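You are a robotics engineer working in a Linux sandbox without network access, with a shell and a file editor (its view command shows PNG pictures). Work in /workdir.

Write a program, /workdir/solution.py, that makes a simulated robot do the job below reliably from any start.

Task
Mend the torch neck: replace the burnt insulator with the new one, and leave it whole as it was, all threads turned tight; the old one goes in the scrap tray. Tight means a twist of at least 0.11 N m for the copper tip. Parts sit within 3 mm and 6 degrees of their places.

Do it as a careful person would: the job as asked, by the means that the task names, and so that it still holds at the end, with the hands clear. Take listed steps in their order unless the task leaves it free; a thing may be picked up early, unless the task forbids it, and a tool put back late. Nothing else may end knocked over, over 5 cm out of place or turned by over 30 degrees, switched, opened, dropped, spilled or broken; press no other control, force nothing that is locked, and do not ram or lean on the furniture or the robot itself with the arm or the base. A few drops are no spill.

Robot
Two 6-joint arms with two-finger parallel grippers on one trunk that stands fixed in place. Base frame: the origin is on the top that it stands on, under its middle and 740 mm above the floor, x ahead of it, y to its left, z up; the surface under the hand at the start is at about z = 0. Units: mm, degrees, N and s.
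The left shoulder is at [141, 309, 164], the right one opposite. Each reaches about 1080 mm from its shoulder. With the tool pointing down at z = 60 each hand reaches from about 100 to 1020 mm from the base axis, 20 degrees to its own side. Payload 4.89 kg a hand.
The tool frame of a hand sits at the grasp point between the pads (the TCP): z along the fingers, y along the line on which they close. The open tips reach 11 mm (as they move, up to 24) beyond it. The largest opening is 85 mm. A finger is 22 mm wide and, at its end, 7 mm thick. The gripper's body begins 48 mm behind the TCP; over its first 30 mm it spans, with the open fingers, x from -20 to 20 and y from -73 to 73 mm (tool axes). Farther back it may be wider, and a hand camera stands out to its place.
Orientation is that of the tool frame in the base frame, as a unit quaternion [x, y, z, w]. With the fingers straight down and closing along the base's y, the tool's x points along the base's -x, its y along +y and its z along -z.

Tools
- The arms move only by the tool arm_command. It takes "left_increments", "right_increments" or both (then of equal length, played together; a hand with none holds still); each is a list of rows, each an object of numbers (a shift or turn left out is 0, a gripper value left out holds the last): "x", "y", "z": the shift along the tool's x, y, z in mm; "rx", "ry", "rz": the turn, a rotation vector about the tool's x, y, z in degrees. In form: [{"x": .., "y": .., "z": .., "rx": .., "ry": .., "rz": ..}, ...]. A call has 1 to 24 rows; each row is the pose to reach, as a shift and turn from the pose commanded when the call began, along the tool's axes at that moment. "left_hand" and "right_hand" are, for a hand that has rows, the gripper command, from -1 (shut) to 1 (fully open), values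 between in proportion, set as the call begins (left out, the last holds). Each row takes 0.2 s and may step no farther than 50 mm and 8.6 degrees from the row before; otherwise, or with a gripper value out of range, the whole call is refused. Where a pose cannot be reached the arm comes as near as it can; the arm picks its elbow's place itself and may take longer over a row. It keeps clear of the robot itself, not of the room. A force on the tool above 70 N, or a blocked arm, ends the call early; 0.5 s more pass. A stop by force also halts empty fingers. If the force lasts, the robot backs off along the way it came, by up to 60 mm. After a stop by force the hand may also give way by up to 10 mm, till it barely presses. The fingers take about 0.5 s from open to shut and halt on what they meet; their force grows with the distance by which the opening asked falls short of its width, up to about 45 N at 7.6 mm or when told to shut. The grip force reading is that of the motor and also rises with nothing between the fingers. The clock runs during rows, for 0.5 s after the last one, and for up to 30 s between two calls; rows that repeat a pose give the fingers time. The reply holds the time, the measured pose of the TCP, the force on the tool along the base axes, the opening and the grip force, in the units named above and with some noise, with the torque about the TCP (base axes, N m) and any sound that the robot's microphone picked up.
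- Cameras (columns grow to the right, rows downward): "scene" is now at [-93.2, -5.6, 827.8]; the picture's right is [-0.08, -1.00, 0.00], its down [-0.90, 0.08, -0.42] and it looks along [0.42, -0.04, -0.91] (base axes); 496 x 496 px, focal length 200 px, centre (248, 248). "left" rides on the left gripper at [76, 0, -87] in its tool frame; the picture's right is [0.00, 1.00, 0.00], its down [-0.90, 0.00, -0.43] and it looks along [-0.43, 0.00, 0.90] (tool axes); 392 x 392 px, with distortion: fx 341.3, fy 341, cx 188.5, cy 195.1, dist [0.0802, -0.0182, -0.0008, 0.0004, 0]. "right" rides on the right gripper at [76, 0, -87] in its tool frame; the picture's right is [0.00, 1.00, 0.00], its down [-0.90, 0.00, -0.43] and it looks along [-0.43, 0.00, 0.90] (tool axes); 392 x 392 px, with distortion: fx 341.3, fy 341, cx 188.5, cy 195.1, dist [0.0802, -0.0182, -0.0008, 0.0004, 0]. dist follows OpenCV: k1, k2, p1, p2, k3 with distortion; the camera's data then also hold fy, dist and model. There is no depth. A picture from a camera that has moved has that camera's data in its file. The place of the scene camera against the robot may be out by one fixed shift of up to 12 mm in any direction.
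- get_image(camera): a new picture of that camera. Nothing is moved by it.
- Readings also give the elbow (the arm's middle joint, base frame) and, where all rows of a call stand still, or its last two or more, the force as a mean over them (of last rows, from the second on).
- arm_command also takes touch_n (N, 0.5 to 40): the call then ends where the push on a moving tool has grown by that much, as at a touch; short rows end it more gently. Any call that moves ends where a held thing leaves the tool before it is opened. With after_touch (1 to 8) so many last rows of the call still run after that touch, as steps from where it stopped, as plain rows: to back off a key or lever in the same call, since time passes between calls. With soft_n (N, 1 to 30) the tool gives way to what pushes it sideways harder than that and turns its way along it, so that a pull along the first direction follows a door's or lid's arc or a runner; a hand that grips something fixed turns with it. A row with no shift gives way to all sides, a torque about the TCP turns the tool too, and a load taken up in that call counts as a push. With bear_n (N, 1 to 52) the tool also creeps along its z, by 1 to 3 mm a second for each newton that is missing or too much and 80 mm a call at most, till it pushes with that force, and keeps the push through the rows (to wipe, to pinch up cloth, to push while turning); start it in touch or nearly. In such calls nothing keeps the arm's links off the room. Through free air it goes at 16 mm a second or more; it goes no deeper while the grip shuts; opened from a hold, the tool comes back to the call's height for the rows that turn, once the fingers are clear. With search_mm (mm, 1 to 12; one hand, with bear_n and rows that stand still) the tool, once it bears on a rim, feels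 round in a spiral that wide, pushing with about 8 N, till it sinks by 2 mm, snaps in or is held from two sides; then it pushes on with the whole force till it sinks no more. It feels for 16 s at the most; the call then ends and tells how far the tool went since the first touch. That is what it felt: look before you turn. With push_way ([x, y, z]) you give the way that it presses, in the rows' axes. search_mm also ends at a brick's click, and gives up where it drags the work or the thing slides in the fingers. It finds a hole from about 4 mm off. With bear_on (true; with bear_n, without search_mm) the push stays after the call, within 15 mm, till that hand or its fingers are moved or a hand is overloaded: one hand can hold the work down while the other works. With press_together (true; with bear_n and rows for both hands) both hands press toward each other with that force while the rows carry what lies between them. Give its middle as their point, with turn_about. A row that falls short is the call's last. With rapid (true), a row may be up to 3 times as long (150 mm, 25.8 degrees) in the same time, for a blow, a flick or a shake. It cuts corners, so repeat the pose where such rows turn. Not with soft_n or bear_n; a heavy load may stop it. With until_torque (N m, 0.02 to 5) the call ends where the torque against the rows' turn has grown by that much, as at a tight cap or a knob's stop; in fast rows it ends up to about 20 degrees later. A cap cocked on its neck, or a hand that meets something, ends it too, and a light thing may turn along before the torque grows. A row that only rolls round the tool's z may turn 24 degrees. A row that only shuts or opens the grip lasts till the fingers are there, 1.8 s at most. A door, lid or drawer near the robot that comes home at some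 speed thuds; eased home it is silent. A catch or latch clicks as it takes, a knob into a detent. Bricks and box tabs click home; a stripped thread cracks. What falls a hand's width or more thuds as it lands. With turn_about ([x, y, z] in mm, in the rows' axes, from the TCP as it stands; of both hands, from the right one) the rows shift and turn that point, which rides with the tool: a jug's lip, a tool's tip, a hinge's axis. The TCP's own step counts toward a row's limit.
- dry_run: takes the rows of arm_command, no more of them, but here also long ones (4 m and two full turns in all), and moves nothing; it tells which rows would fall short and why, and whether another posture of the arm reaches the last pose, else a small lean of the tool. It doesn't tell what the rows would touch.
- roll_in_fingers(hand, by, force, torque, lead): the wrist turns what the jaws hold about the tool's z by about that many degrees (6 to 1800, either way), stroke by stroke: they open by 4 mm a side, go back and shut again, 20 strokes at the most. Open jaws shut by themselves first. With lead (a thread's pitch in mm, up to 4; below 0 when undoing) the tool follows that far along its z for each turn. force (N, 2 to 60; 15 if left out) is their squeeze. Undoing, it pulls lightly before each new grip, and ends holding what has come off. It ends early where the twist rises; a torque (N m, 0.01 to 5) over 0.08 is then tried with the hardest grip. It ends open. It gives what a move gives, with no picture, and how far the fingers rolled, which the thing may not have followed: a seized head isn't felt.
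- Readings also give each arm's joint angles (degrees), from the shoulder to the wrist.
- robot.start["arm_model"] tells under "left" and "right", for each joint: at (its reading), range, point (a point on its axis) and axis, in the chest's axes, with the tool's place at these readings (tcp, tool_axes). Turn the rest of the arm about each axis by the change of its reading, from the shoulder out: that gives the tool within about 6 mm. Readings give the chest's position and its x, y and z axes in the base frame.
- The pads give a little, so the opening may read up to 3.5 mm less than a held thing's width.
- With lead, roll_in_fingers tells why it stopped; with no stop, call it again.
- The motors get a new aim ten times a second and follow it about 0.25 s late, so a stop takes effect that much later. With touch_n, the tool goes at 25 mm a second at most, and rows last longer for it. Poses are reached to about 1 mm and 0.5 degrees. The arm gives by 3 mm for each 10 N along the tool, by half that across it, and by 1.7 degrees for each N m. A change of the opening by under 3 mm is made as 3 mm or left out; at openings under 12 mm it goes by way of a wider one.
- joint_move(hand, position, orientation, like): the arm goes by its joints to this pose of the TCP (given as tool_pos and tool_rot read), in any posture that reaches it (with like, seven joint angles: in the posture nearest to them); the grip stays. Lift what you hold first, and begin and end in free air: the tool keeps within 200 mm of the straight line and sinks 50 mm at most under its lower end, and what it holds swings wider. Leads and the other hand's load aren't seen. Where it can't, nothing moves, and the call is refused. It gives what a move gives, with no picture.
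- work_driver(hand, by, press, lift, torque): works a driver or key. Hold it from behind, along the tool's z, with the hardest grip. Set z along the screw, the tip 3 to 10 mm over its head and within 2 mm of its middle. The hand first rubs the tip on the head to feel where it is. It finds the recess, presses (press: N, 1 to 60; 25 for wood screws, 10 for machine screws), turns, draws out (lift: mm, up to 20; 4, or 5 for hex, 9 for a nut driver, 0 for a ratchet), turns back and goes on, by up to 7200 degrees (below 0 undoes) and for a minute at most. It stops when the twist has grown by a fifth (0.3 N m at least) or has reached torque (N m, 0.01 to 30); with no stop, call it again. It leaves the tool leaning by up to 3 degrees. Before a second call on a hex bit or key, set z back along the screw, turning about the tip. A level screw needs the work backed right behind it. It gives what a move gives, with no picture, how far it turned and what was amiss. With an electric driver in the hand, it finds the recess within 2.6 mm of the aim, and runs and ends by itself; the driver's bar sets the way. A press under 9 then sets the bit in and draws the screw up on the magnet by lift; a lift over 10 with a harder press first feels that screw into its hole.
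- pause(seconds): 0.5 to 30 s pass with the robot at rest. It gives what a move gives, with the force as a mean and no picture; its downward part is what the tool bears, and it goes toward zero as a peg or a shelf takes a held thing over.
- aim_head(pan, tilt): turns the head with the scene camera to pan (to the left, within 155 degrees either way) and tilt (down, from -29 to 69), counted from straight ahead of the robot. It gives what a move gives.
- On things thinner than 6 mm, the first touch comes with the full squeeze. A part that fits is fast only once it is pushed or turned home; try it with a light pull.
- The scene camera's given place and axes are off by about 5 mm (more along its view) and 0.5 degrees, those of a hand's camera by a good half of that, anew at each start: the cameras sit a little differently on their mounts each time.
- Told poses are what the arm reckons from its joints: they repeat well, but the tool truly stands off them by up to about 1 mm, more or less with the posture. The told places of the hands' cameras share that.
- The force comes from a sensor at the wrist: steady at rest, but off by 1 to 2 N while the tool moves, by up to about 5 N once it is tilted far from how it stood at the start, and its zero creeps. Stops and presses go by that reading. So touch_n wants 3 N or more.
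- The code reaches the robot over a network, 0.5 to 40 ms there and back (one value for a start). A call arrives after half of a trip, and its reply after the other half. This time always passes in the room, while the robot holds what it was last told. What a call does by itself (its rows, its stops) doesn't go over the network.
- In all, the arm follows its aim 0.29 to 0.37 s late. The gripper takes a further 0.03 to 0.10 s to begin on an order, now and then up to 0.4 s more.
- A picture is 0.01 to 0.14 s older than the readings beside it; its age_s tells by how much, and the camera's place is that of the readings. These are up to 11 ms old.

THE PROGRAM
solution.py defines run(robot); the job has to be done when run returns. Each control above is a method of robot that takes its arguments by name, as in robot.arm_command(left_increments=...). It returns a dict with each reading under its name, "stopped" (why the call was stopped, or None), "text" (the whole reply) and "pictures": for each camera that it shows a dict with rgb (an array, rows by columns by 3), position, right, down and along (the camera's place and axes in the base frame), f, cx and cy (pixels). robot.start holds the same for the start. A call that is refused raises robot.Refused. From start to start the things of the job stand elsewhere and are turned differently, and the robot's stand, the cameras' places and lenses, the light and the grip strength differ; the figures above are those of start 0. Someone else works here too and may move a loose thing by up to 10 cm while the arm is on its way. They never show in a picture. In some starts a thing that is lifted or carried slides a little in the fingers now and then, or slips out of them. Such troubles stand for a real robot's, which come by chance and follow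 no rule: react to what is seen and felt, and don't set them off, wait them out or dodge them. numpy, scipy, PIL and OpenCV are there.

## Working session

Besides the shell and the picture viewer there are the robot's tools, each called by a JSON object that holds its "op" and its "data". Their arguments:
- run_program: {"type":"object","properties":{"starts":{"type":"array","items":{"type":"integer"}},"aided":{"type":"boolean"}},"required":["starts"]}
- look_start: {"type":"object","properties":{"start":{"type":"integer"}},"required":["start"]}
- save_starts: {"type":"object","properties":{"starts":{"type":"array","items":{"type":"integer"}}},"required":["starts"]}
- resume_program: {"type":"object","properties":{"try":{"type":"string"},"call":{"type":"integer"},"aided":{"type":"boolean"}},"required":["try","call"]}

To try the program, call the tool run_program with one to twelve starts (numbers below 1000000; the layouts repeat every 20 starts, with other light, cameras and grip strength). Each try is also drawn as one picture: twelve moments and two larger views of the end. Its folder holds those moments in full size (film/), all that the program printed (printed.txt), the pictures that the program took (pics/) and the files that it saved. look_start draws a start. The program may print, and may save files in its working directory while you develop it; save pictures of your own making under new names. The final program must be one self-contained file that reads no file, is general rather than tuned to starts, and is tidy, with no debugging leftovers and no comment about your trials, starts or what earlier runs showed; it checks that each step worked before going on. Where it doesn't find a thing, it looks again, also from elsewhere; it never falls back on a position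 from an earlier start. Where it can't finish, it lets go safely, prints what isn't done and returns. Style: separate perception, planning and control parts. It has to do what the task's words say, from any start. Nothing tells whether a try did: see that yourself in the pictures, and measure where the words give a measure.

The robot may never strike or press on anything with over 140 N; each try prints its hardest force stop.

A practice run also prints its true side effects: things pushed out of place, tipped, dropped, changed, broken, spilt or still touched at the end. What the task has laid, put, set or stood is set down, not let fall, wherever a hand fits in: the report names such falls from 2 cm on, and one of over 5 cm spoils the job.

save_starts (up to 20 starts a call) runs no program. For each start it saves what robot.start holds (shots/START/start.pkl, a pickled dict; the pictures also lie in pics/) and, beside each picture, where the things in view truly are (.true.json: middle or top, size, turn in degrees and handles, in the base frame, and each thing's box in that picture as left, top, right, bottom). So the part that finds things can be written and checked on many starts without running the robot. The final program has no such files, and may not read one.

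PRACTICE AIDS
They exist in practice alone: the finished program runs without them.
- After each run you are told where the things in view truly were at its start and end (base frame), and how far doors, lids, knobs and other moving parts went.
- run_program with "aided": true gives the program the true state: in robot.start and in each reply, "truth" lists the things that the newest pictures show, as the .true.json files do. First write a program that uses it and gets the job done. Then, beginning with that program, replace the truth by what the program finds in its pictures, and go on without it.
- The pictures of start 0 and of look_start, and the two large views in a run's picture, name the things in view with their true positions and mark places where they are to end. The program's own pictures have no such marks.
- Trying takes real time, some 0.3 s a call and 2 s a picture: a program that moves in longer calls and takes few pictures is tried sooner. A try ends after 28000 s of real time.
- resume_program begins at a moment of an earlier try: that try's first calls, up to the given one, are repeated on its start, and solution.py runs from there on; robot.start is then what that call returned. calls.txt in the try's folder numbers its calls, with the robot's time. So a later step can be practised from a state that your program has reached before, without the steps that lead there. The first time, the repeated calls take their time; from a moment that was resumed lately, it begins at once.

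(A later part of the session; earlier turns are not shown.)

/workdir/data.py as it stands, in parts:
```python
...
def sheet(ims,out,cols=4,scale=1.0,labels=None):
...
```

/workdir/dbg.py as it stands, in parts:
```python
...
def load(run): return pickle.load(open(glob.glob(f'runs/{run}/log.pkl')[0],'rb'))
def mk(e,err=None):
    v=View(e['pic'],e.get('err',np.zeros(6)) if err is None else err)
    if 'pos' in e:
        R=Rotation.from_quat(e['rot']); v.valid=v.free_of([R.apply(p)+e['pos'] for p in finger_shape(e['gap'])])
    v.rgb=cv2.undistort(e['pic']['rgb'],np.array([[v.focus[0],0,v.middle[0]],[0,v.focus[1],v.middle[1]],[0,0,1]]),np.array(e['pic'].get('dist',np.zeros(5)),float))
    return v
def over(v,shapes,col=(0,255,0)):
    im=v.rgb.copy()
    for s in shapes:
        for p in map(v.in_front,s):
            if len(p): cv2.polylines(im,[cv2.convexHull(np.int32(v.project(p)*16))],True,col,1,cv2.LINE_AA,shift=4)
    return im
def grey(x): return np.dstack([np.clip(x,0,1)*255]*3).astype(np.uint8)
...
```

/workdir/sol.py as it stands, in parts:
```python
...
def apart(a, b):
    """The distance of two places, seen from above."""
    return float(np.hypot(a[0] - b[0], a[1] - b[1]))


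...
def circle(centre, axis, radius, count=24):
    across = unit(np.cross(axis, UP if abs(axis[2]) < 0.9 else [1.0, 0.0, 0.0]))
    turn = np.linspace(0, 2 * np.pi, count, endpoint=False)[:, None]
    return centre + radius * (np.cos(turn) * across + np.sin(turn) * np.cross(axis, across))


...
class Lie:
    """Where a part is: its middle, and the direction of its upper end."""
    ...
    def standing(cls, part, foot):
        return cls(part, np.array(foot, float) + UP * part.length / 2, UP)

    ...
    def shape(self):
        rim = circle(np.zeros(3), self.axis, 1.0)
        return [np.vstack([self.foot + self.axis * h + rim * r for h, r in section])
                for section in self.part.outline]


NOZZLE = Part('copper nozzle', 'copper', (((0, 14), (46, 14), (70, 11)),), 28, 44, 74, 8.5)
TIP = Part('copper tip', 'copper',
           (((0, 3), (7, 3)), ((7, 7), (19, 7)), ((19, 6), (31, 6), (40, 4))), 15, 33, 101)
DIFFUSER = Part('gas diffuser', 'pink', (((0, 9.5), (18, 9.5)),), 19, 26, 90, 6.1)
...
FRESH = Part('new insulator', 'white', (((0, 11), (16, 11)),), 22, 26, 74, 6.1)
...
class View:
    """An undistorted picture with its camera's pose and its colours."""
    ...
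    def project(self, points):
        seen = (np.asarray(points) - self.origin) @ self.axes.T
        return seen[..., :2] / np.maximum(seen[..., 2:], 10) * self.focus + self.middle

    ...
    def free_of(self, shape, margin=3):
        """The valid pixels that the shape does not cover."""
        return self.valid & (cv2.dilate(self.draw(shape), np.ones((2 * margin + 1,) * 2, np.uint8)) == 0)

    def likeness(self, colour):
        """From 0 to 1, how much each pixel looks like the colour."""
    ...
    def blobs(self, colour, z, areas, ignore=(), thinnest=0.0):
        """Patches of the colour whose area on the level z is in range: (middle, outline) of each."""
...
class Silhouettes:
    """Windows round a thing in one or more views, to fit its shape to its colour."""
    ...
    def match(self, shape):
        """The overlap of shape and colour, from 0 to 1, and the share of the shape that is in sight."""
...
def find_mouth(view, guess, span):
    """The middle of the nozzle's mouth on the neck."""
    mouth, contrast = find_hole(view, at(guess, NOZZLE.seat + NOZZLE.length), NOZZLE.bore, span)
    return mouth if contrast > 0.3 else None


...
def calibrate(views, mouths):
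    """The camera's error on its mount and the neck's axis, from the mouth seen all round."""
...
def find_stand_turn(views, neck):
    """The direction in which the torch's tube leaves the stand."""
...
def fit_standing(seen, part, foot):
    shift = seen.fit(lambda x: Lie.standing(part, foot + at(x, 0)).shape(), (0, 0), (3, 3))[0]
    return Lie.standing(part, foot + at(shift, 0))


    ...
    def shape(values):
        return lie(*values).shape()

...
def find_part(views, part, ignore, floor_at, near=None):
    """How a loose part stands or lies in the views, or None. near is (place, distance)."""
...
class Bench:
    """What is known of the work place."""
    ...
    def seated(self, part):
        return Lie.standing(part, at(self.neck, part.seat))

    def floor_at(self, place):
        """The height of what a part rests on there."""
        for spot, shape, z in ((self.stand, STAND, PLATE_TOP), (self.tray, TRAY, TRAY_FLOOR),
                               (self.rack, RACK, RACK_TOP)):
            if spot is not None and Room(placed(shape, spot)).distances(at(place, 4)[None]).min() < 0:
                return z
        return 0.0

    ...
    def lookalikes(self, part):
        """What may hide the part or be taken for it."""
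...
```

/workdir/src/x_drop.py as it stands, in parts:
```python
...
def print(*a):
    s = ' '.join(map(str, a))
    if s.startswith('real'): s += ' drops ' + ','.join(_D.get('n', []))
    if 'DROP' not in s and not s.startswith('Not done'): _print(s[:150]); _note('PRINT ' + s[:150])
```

```bash
cd /workdir; wc -l runs/054_start3020/calls.txt; grep -n -v "dry_run" runs/054_start3020/calls.txt | cut -c1-170 | sed -n '225,330p'; ls runs/054_start3020/pics | head -150 | tr '\n' ' '
```

```text
827 runs/054_start3020/calls.txt
293:293 396.7 s arm_command
294:294 396.8 s get_image
296:296 399.8 s arm_command
297:297 399.9 s get_image
299:299 404.3 s arm_command
300:300 404.4 s get_image
305:305 410.2 s arm_command
306:306 412.8 s arm_command
307:307 412.9 s get_image
315:315 417.9 s arm_command
316:316 417.9 s get_image
319:319 423.6 s arm_command
320:320 427.8 s arm_command
321:321 427.8 s get_image
323:323 433.8 s arm_command
324:324 435.4 s arm_command
325:325 435.4 s get_image
327:327 440.9 s arm_command
328:328 442.5 s arm_command
329:329 442.5 s get_image
331:331 448.5 s arm_command
332:332 450.1 s arm_command
333:333 450.1 s get_image
337:337 453.8 s arm_command
338:338 453.9 s get_image
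344:344 458.6 s arm_command
345:345 458.6 s get_image
347:347 463.3 s arm_command
348:348 463.4 s get_image
350:350 468.9 s arm_command
351:351 470.5 s arm_command
352:352 470.5 s get_image
355:355 476.4 s arm_command
356:356 476.4 s get_image
359:359 480.0 s arm_command
360:360 480.0 s get_image
364:364 485.9 s arm_command
365:365 487.1 s arm_command
366:366 487.2 s get_image
370:370 490.2 s arm_command
371:371 490.2 s get_image
373:373 495.8 s arm_command
374:374 497.4 s arm_command
375:375 497.4 s get_image
379:379 500.6 s arm_command
380:380 500.6 s get_image
382:382 506.2 s arm_command
383:383 507.8 s arm_command
384:384 507.8 s get_image
386:386 510.7 s arm_command
387:387 510.8 s get_image
389:389 514.9 s arm_command
391:391 519.4 s arm_command
409:409 527.2 s arm_command
410:410 529.4 s arm_command
411:411 529.5 s get_image
421:421 534.5 s arm_command
422:422 534.6 s get_image
425:425 539.4 s arm_command
426:426 539.5 s get_image
429:429 543.2 s arm_command
430:430 543.2 s get_image
433:433 550.5 s arm_command
434:434 550.6 s get_image
436:436 555.1 s arm_command
437:437 556.3 s arm_command
438:438 556.3 s get_image
441:441 561.2 s arm_command
442:442 561.2 s get_image
445:445 564.9 s arm_command
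446:446 565.0 s get_image
449:449 572.3 s arm_command
450:450 572.3 s get_image
452:452 576.8 s arm_command
453:453 578.0 s arm_command
454:454 578.0 s get_image
458:458 583.0 s arm_command
459:459 583.0 s get_image
462:462 588.3 s arm_command
463:463 588.3 s get_image
492:492 595.5 s arm_command
493:493 595.6 s get_image
496:496 603.1 s arm_command
497:497 603.1 s get_image
505:505 609.1 s arm_command
506:506 610.5 s arm_command
507:507 611.9 s arm_command
508:508 611.9 s get_image
510:510 615.1 s arm_command
511:511 615.1 s get_image
513:513 621.0 s arm_command
514:514 622.6 s arm_command
515:515 622.7 s get_image
518:518 628.3 s arm_command
519:519 631.4 s arm_command
521:521 634.9 s arm_command
522:522 641.1 s arm_command
523:523 642.3 s arm_command
525:525 647.0 s arm_command
526:526 647.1 s get_image
529:529 652.5 s arm_command
530:530 653.5 s arm_command
531:531 653.6 s get_image
533:533 659.1 s arm_command
534:534 660.9 s arm_command
535:535 662.1 s arm_command
000_left.json 000_left.png 000_right.json 000_right.png 000_scene.json 000_scene.png 005_scene.json 005_scene.png 008_right.json 008_right.png 011_right.json 011_right.png 013_right.json 013_right.png 016_right.json 016_right.png 020_right.json 020_right.png 024_right.json 024_right.png 027_right.json 027_right.png 054_right.json 054_right.png 105_right.json 105_right.png 132_right.json 132_right.png 155_right.json 155_right.png 161_right.json 161_right.png 165_right.json 165_right.png 170_right.json 170_right.png 189_right.json 189_right.png 193_right.json 193_right.png 199_right.json 199_right.png 217_right.json 217_right.png 221_right.json 221_right.png 229_right.json 229_right.png 241_right.json 241_right.png 245_right.json 245_right.png 250_right.json 250_right.png 256_right.json 256_right.png 260_right.json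 260_right.png 264_right.json 264_right.png 267_right.json 267_right.png 270_right.json 270_right.png 274_right.json 274_right.png 279_right.json 279_right.png 283_right.json 283_right.png 287_right.json 287_right.png 292_right.json 292_right.png 297_right.json 297_right.png 302_right.json 302_right.png 307_right.json 307_right.png 311_right.json 311_right.png 315_right.json 315_right.png 319_right.json 319_right.png 322_right.json 322_right.png 325_right.json 325_right.png 328_right.json 328_right.png 331_right.json 331_right.png 335_right.json 335_right.png 338_right.json 338_right.png 345_right.json 345_right.png 354_right.json 354_right.png 360_right.json 360_right.png 364_right.json 364_right.png 368_right.json 368_right.png 373_right.json 373_right.png 378_right.json 378_right.png 385_right.json 385_right.png 388_right.json 388_right.png 392_right.json 392_right.png 397_right.json 397_right.png 401_right.json 401_right.png 407_right.json 407_right.png 412_right.json 412_right.png 416_right.json 416_right.png 421_right.json 421_right.png 426_right.json 426_right.png 429_right.json 429_right.png 453_left.json 453_left.png 465_left.json 465_left.png 469_left.json 469_left.png 473_left.json 473_left.png 477_left.json 477_left.png 481_left.json 481_left.png 485_left.json 485_left.png 490_left.json 490_left.png 
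```

View /workdir/runs/054_start3020/film.png

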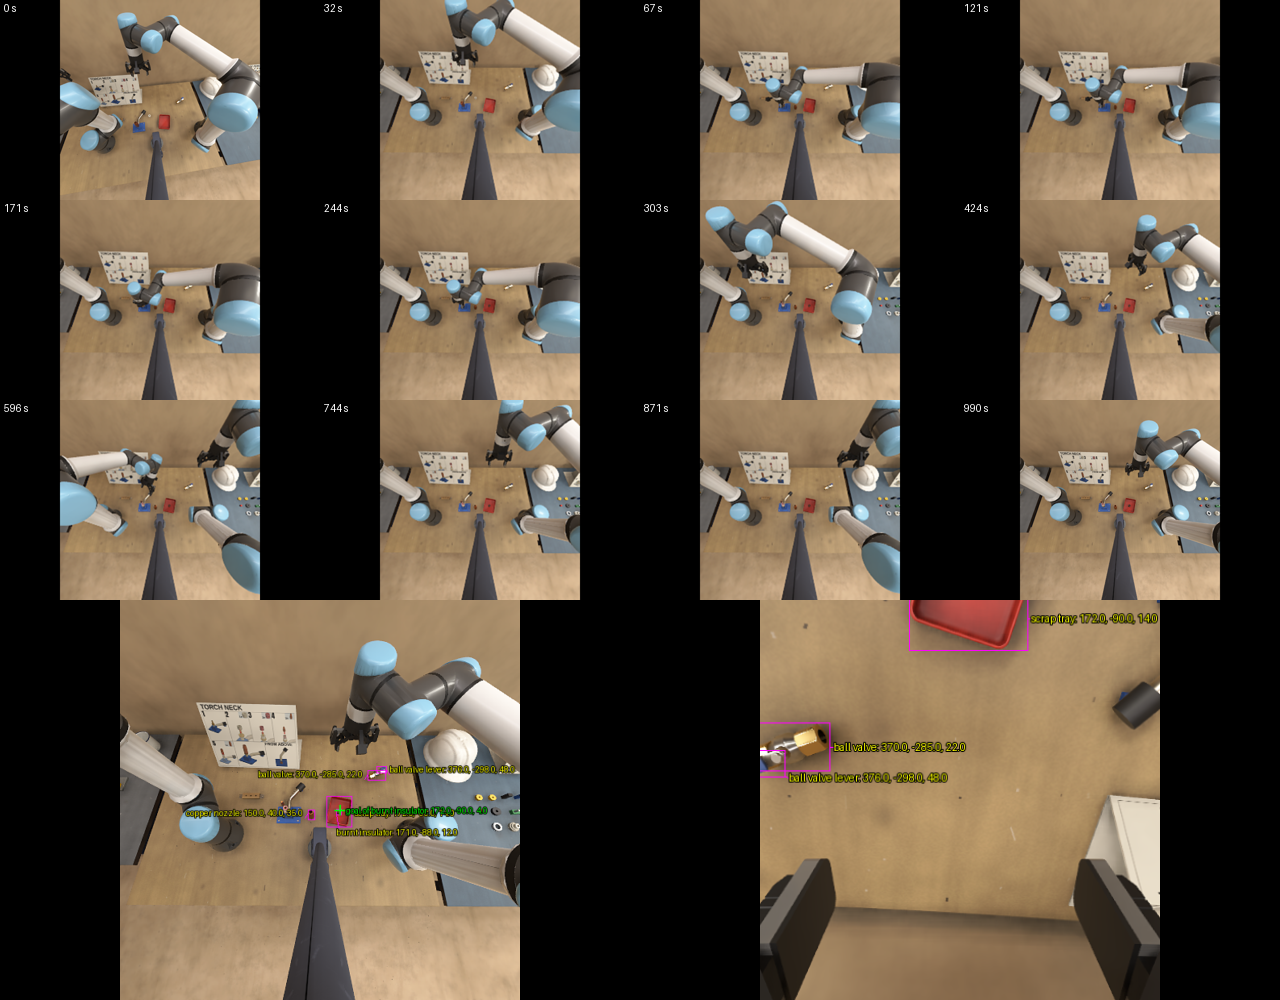

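```bash
cd /workdir; cat > m2.py <<'E'
import sys,json,numpy as np,cv2
from PIL import Image
run=sys.argv[1]; P=np.array(list(map(float,sys.argv[2].split(',')))); ims=[]
import glob
for n in sys.argv[3].split(','):
    f=glob.glob('runs/%s/pics/%03d_*.png'%(run,int(n)))[0]
    im=np.array(Image.open(f).convert('RGB')); j=json.load(open(f[:-3]+'json'))
    s=np.array([j['right'],j['down'],j['along']])@(P-np.array(j['position']))
    u=(int(s[0]/s[2]*j['f']+j['cx']),int(s[1]/s[2]*j['f']+j['cy']))
    cv2.circle(im,u,int(35*j['f']/abs(s[2])),(0,255,0),1)
    cv2.putText(im,n,(5,15),0,0.5,(255,255,0),1); ims.append(im)
while len(ims)%4: ims.append(ims[0]*0)
Image.fromarray(np.vstack([np.hstack(ims[i:i+4]) for i in range(0,len(ims),4)])).save('my/a.png')
E
python3 m2.py 054_start3020 207,177,20 229,241,245,250,256,260,264,267,270,274,279,283; cat runs/054_start3020/pics/245_right.json; sed -n 190,260p runs/054_start3020/calls.txt | grep -v dry | tr '\n' ';'
```

```text
{"position": [195.2, 174.4, 199.6], "right": [-0.2579, 0.9662, 0.0032], "down": [0.9631, 0.2573, -0.0793], "along": [-0.0774, -0.0174, -0.9968], "f": 341.3, "cx": 188.5, "cy": 195.1, "fy": 341.0, "dist": [0.0802, -0.0182, -0.0008, 0.0004, 0], "model": "radial", "age_s": 0.087}191 250.8 s arm_command;192 250.9 s get_image;195 254.3 s arm_command;196 256.9 s arm_command;197 257.9 s arm_command;198 258.9 s arm_command;199 258.9 s get_image;200 260.4 s arm_command;203 261.8 s arm_command;204 262.8 s arm_command;205 264.1 s arm_command;206 266.9 s arm_command;208 270.0 s arm_command;209 271.4 s arm_command;210 271.4 s get_image;213 276.9 s arm_command;214 276.9 s get_image;216 282.4 s arm_command;217 284.2 s arm_command;218 285.4 s arm_command;219 285.4 s get_image;222 292.8 s arm_command;223 294.1 s arm_command;224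 294.2 s get_image;226 298.7 s arm_command;227 299.9 s arm_command;228 299.9 s get_image;230 302.9 s arm_command;231 303.0 s get_image;233 306.6 s arm_command;234 306.6 s get_image;236 309.7 s arm_command;237 309.7 s get_image;239 315.4 s arm_command;240 316.9 s arm_command;241 317.0 s get_image;243 322.6 s arm_command;244 324.2 s arm_command;245 324.2 s get_image;248 329.9 s arm_command;249 329.9 s get_image;252 333.5 s arm_command;253 333.5 s get_image;256 340.1 s arm_command;257 340.1 s get_image;259 345.6 s arm_command;260 347.4 s arm_command;
```

View /workdir/my/a.png

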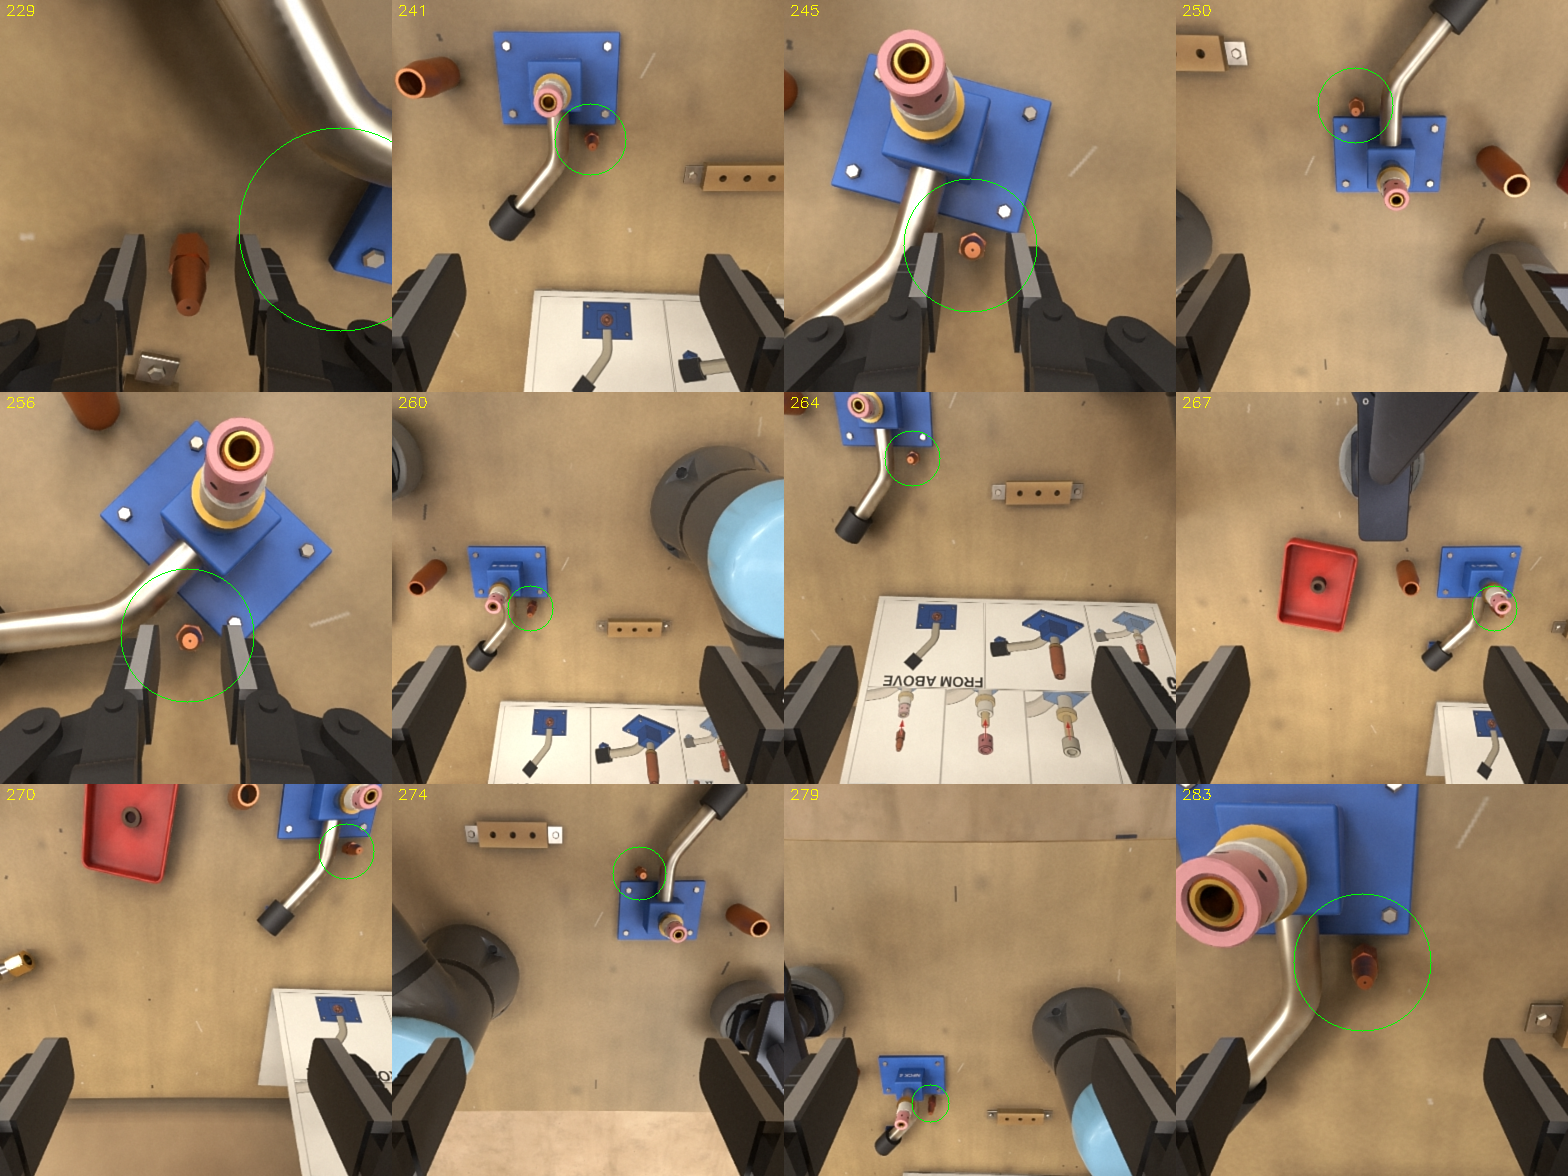

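```bash
cd /workdir; cat ev.py dbg.py t13.py; cat src/z_trace.py src/x_resume.py mkres.py src/x_drop.py; cat build.sh
```

```text
"""offline find_part evaluation on logged looks"""
from dbg import *
import sys,re,os,collections
PARTS={p.name:p for p in (FRESH,DIFFUSER,BURNT,NOZZLE,TIP)}
def bench_of(e):
    b=Bench(); d=e['bench']
    for k in ('neck','stand','tray','rack','leaflet'): setattr(b,k,d[k])
    b.lies={PARTS[n]:Lie(PARTS[n],c,a) for n,(c,a) in d['lies'].items()}
    return b
from data import *; from sol import *
np.set_printoptions(precision=2,suppress=True)
def load(run): return pickle.load(open(glob.glob(f'runs/{run}/log.pkl')[0],'rb'))
def mk(e,err=None):
    v=View(e['pic'],e.get('err',np.zeros(6)) if err is None else err)
    if 'pos' in e:
        R=Rotation.from_quat(e['rot']); v.valid=v.free_of([R.apply(p)+e['pos'] for p in finger_shape(e['gap'])])
    v.rgb=cv2.undistort(e['pic']['rgb'],np.array([[v.focus[0],0,v.middle[0]],[0,v.focus[1],v.middle[1]],[0,0,1]]),np.array(e['pic'].get('dist',np.zeros(5)),float))
    return v
def over(v,shapes,col=(0,255,0)):
    im=v.rgb.copy()
    for s in shapes:
        for p in map(v.in_front,s):
            if len(p): cv2.polylines(im,[cv2.convexHull(np.int32(v.project(p)*16))],True,col,1,cv2.LINE_AA,shift=4)
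    return im
def grey(x): return np.dstack([np.clip(x,0,1)*255]*3).astype(np.uint8)
if __name__=='__main__':
    import sys
    l=load(sys.argv[1]); idx=list(map(int,sys.argv[2].split(','))); V=[mk(l[i]) for i in idx]
    ims=[v.rgb for v in V]; lab=list(idx)
    for c in sys.argv[3:]: ims+=[grey(v.likeness(c)*(0.4+0.6*v.valid)) for v in V]; lab+=[c]*len(V)
    sheet(ims,'my/a.png',min(4,len(V)),1,lab)
"""all logged two-view fits, again"""
from ev import *
import glob
rows=[]
for f in sorted(glob.glob('runs/0[234]*/trace.txt')):
    run=f.split('/')[1]; L=open(f).read().split('\n'); l=None
    for i,x in enumerate(L):
        m=re.search(r'find_part\(([a-z ]+),\(\[(.*?)\],130',x)
        if not m: continue
        prev=[re.search(r'look #(\d+)',y) for y in L[max(0,i-4):i] if 'stops so far' not in y and 'find_by' not in y][-2:]
        if not all(prev): continue
        idx=[int(p.group(1)) for p in prev]; l=l or load(run); P=PARTS[m.group(1)]
        if 'bench' not in l[idx[0]] or len(rows) and rows[-1][0]==run and sum(r[0]==run for r in rows)>5: continue
        t=l[idx[1]]['truth'].get(P.name) or l[idx[0]]['truth'].get(P.name)
        g=np.array(m.group(2).split(),float)
        if not t or apart(t['centre'],g)>60: continue
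        b=bench_of(l[idx[0]]); b.lies.pop(P,None)
        r=find_part([mk(l[k]) for k in idx],P,b.lookalikes(P),b.floor_at,(g,130))
        e=r and r.centre-t['centre']; sl=r and np.degrees(np.arcsin(abs(r.axis[2])))
        rows.append((run,))
        if r is None or np.abs(e).max()>2.2 or abs(sl-abs(90-t['tilt']))>7: print(run,idx,P.name,t['centre'],t['tilt'],e,sl and round(sl))
print(len(rows))


# ---- practice harness (not part of the final program)
import pickle as _pk, time as _tm, traceback as _tb
np.set_printoptions(precision=1, suppress=True)
_run = run
_T = []; _LOG = []; _S = dict(depth=0, robot=None, hand=None, truth={})
def _fmt(x):
    if isinstance(x, Lie): return '<%s %s %s>' % (x.part.name.split()[-1] if x.part is not BURNT else 'burnt', x.centre, 'up' if x.upright else 'lying %.0f slope %.0f' % (bearing(x.axis), np.degrees(np.arcsin(x.axis[2]))))
    if isinstance(x, Pose): return '<%s y%.0f t%.0f>' % (x.place, x.yaw, x.tilt)
    if isinstance(x, Grasp): return 'G%s w%.0f g%.0f' % (_fmt(x.pose), x.width, x.gap)
    if isinstance(x, Part): return x.name
    if isinstance(x, (float, np.floating)): return '%.2f' % x
    if isinstance(x, np.ndarray): return str(x)
    if isinstance(x, (bool, np.bool_, int, type(None))): return str(x)
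    if isinstance(x, str): return x[:90]
    if isinstance(x, tuple) and len(x) < 3: return '(' + ','.join(map(_fmt, x)) + ')'
    return '.'
def _note(s): _T.append('%6.1f %s%s' % (_S['hand'].reading['time'] if _S['hand'] else 0, ' ' * _S['depth'], s))
def _wrap(f, name, after=None, enter=True):
    def g(*a, **k):
        args = ','.join(x for x in map(_fmt, a) if x != '.')
        if enter and name != 'search': _note('%s(%s)' % (name, args))
        _S['depth'] += 1; t = _tm.process_time()
        try: r = f(*a, **k)
        finally: _S['depth'] -= 1
        t = _tm.process_time() - t
        if name == 'find_by_bore' and _S['depth'] and _S.get('in'): return r
        if name != 'search' and (r is not None or not enter and name not in ('find_on_neck', 'find_by_bore')): _note('%s%s -> %s %s%s' % (name, '' if enter else '(%s)' % args, _fmt(r), after(r, *a) if after else '', ' cpu %.1f' % t if t > 1 and not enter else ''))
        return r
    return g
def _state(r, h, *a): return 'at %s F %s Tz %.2f gap %.1f gf %.0f' % (h.place, h.read('force'), h.read('wrist_torque')[2], h.gap, h.read('gripper_force'))
def _err(r, *a):
    t = r is not None and _S['truth'].get(r.part.name)
    return 'err %s tilt %s yaw %s' % (r.centre - t['centre'], t['tilt'], t['yaw']) if t else ''
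for _n in 'bring take unscrew lift_off stand_up sight search set_down park put_in_rack put_in_tray slide_on screw_in run_down push_on scrap_in_tray hands_clear tighten retrieve_with_left'.split():
    if hasattr(Mender, _n): setattr(Mender, _n, _wrap(getattr(Mender, _n), _n))
for _n in 'feel_down feel_for_hole holds_fast resists_tug grip'.split(): setattr(Hand, _n, _wrap(getattr(Hand, _n), _n, _state, False))
for _n in 'free_placing roomy_placing'.split(): setattr(Planner, _n, _wrap(getattr(Planner, _n), _n, None, False))
for _n in 'find_part find_again find_on_neck find_by_bore'.split(): globals()[_n] = _wrap(globals()[_n], _n, _err, False)
for _n in 'find_block find_rack calibrate mouth_height find_stand find_stand_turn'.split(): globals()[_n] = _wrap(globals()[_n], _n, None, False)
_binit = Bench.__init__
def _bi(b): _binit(b); _S['bench'] = b
Bench.__init__ = _bi
_look = Hand.look
def _lk(h):
    v = _look(h); b = _S.get('bench'); _LOG[-1].update(bench=b and dict(neck=b.neck, stand=b.stand, tray=b.tray, rack=b.rack, leaflet=b.leaflet, lies={p.name: (l.centre, l.axis) for p, l in b.lies.items()})); _LOG[-1].update(pos=h.place, rot=h.rotation.as_quat(), gap=h.gap, err=h.mount_error, time=h.reading['time']); _note('look #%d %s' % (len(_LOG) - 1, _fmt(h.pose))); return v
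Hand.look = _lk
_play = Hand.play
def _pl(h, poses, gap=None, **o):
    _S['hand'] = h
    _hook(h, poses, gap, o)
    try: return _play(h, poses, gap, **o)
    except Trouble as t: _note('TROUBLE %s' % t); raise
    finally:
        ex = [l for l in h.reading['text'].split('\n') if not l.startswith(('left', 'right', 'chest', 'head', 'time', 'truth')) and ('changed by as much' not in l or not _S.setdefault('told', []) and not _S['told'].append(_T.append(l)))]
        if ex or 'until_torque' in o or (h.load and h.load.part is TIP and len(poses) in (5, 6) and gap in (None, 0) and poses[0].yaw != poses[-1].yaw): _note('!! %s %s Tz %.2f' % (' | '.join(ex)[:200], _fmt(h.pose), h.read('wrist_torque')[2]))
Hand.play = _pl
def _hook(h, poses, gap, o): pass
class _Robot:
    def __init__(s, r): s._r = r
    def __getattr__(s, n): return getattr(s._r, n)
    def get_image(s, camera):
        g = s._r.get_image(camera=camera); T = {t['name']: t for t in g.get('truth', [])}; _S['truth'] = T
        _LOG.append(dict(tag=camera, pic=g['pictures'][camera], truth=T)); return g
def run(robot):
    t0 = _tm.time(); _S['robot'] = robot
    try: _main(_Robot(robot))
    except Exception: _T.append(_tb.format_exc()); print("CRASH", _tb.format_exc()[-160:])
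    finally:
        open('trace.txt', 'w').write('\n'.join(_T) + '\n'); _pk.dump(_LOG, open('log.pkl', 'wb'))
        print('real %.0f sim %.0f' % (_tm.time() - t0, _S['hand'].reading['time'] if _S['hand'] else 0))
_main = _run
def _main(robot):
    st = _pk.load(open('/workdir/resume.pkl', 'rb'))
    s = st[min(st, key=lambda t: abs(t - robot.start['time']))]
    P = {p.name: p for p in (FRESH, DIFFUSER, BURNT, NOZZLE, TIP)}
    m = Mender(robot); b = m.bench; _S['hand'] = m.right
    for k in ('neck', 'stand', 'tray', 'rack', 'leaflet'): setattr(b, k, s['bench'][k])
    b.lies = {P[n]: Lie(P[n], c, a) for n, (c, a) in s['bench']['lies'].items()}
    m.right.mount_error = s['err']; b.survey = [View(p, s['err']) for p in s['survey']]
    m.lost_at = s['lost_at']
    if m.right.gap > 4 and m.right.read('gripper_force') > 20: m.note_slip(NOZZLE)
    for name, step in m.steps()[s['step']:s['step'] + s['count']]:
        try: step(); print('done', name)
        except Trouble as t: print('FAILED', name, t); break
    m.hands_clear()
"""mkres.py RUN:time[:count] ... -> resume.pkl; prints the call numbers"""
import sys,re,pickle,numpy as np
out={}
for a in sys.argv[1:]:
    run,t,*c=a.split(':'); t=float(t); l=pickle.load(open(f'runs/{run}/log.pkl','rb'))
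    calls=[x.split() for x in open(f'runs/{run}/calls.txt')]; calls=[x for x in calls if x and x[0].isdigit()]
    call=[x for x in calls if float(x[1])>=t-0.05 and x[3]=='arm_command'][0]
    e=[e for e in l if e.get('time',0)>float(call[1])-0.1][0]
    step=sum(1 for x in open(f'runs/{run}/trace.txt') if re.match(r' *[\d.]+ bring\(',x) and float(x.split()[0])<=t)
    out[float(call[1])]=dict(bench=e['bench'],err=l[5]['err'],survey=[x['pic'] for x in l[5:8]],lost_at=e['pos'],step=step,count=int(c[0]) if c else 1)
    print(run,'call',call[0],'step',step,list(e['bench']['lies']))
pickle.dump(out,open('resume.pkl','wb'))
import random as _rd
_D = dict(phase=None, left=None, rng=None, P=0.5)
_bring = Mender.bring
def _br(self, part, deliver):
    if _D['rng'] is None: _D['rng'] = _rd.Random(int(np.asarray(_S['robot'].start['pictures']['scene']['rgb']).sum()))
    r = _D['rng']; p, d = r.random(), r.uniform(15, 230)
    _D['left'] = d + (40 if deliver.__name__ in ('park', 'put_in_rack', 'put_in_tray') and False else 0) if p < _D['P'] else None
    return _bring(self, part, deliver)
Mender.bring = _br
def _hook(h, poses, gap, o):
    if not h.load or o or gap is not None or _D['left'] is None: return
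    last = h.pose
    for k, p in enumerate(poses):
        _D['left'] -= np.linalg.norm(p.place - last.place); last = p
        if _D['left'] < 0: break
    else: return
    _D['left'] = None; load = h.load; h.load = None
    if k: _play(h, poses[:k])
    _play(h, poses[k:k + 2], h.load_width + 6); _play(h, [h.pose], 0)
    _note('DROP %s at %s' % (load.part.name, _fmt(poses[k]))); h.load = load
    _D.setdefault('n', []).append(load.part.name.split()[-1 if load.part in (TIP, NOZZLE, DIFFUSER) else 0]); raise Slipped('DROP')
_print = print
def print(*a):
    s = ' '.join(map(str, a))
    if s.startswith('real'): s += ' drops ' + ','.join(_D.get('n', []))
    if 'DROP' not in s and not s.startswith('Not done'): _print(s[:150]); _note('PRINT ' + s[:150])
#!/bin/sh
# build.sh [harness files]
cd /workdir; cat src/a_*.py src/b_*.py src/c_*.py src/d_*.py src/e_*.py > sol.py; cat sol.py "$@" > solution.py; python3 -c "import solution" && wc -l sol.py
```

```bash
cd /workdir; cat > t14.py <<'E'
from ev import *
import json,glob
from PIL import Image
import sol
def pic(run,n):
    f=glob.glob('runs/%s/pics/%03d_*.png'%(run,n))[0]; j=json.load(open(f[:-3]+'json')); j['rgb']=np.array(Image.open(f).convert('RGB')); return j
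run='054_start3020'
b=Bench(); b.neck=np.array([155.,145]); 
V=[View(pic(run,n)) for n in (8,11,13,16)]
m=[find_mouth(v,b.neck,8) for v in V]; err,b.neck=calibrate(V,m); b.stand=np.append(b.neck,find_stand_turn(V,b.neck)); print(err,b.stand)
b.lies={DIFFUSER:b.seated(DIFFUSER),FRESH:b.seated(FRESH),NOZZLE:Lie.standing(NOZZLE,(150,40,0))}
T=Lie.standing(TIP,(207,177,0)); ims=[];lab=[]
for n in (241,245,250,256,260,264,270,274,279,283,287,292):
    v=mk(dict(pic=pic(run,n)),err); ig=b.lookalikes(TIP)
    bl=[(m.round(),round(cv2.contourArea(np.float32(o[:,:2])))) for m,o in v.blobs('copper',7.5,(10,3000),ig,6) if apart(m,T.centre)<40]
    seen=Silhouettes([v],'copper',T.centre,47,ig); s=fit_standing(seen,TIP,T.foot)
    r=find_part([v],TIP,ig,b.floor_at,(T.centre,130))
    print(n,bl,s.centre,np.round(seen.match(s.shape()),2),r and (r.centre,r.axis), b.floor_at(T.centre))
    u=v.project(T.centre).astype(int)
    for im in (over(v,[s.shape()]),grey(v.likeness('copper')*(0.4+0.6*v.free_of(ig)))):
        im=np.pad(im,((60,60),(60,60),(0,0)))[max(0,u[1]+20):u[1]+100,max(0,u[0]+20):u[0]+100]
        ims.append(cv2.resize(im,(190,190)) if im.size else np.zeros((190,190,3),np.uint8)); lab.append(n)
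sheet(ims,'my/a.png',8,1,lab)
E
python3 t14.py
```

```text
[-0.86 -1.09  0.07 -0.04 -0.09 -0.05] [154.8  145.65   0.  ]
241 [(array([209., 178.,   8.]), 237)] [205.98 177.47  20.  ] [0.87 1.  ] (array([205.99, 177.31,  20.  ]), array([0., 0., 1.])) 0.0
245 [(array([209., 177.,   8.]), 85)] [205.67 176.88  20.  ] [0.71 1.  ] None 0.0
250 [(array([205., 177.,   8.]), 205)] [206.34 176.5   20.  ] [0.95 1.  ] (array([206.42, 176.56,  20.  ]), array([0., 0., 1.])) 0.0
256 [(array([209., 178.,   8.]), 102)] [206.09 176.66  20.  ] [0.75 1.  ] None 0.0
260 [(array([214., 178.,   8.]), 295)] [204.89 178.41  20.  ] [0.91 1.  ] (array([204.75, 178.51,  20.  ]), array([0., 0., 1.])) 0.0
264 [(array([209., 178.,   8.]), 153)] [206.1  178.33  20.  ] [0.87 1.  ] (array([206.13, 178.3 ,  20.  ]), array([0., 0., 1.])) 0.0
270 [(array([208., 184.,   8.]), 273)] [205.94 177.04  20.  ] [0.87 1.  ] (array([205.96, 177.22,  20.  ]), array([0., 0., 1.])) 0.0
274 [(array([204., 173.,   8.]), 196)] [206.67 175.86  20.  ] [0.92 1.  ] (array([206.68, 176.02,  20.  ]), array([0., 0., 1.])) 0.0
279 [(array([219., 179.,   8.]), 399)] [202.41 178.99  20.  ] [0.84 1.  ] (array([216.79, 176.76,   7.  ]), array([ 0.99, -0.15,  0.  ])) 0.0
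283 [(array([214., 178.,   8.]), 314)] [207.13 177.1   20.  ] [0.74 1.  ] (array([206.94, 177.04,  20.  ]), array([0., 0., 1.])) 0.0
287 [(array([204., 180.,   8.]), 272)] [206.91 176.56  20.  ] [0.92 1.  ] (array([207.1 , 176.63,  20.  ]), array([0., 0., 1.])) 0.0
292 [(array([209., 178.,   8.]), 93)] [205.94 176.43  20.  ] [0.74 1.  ] None 0.0
```

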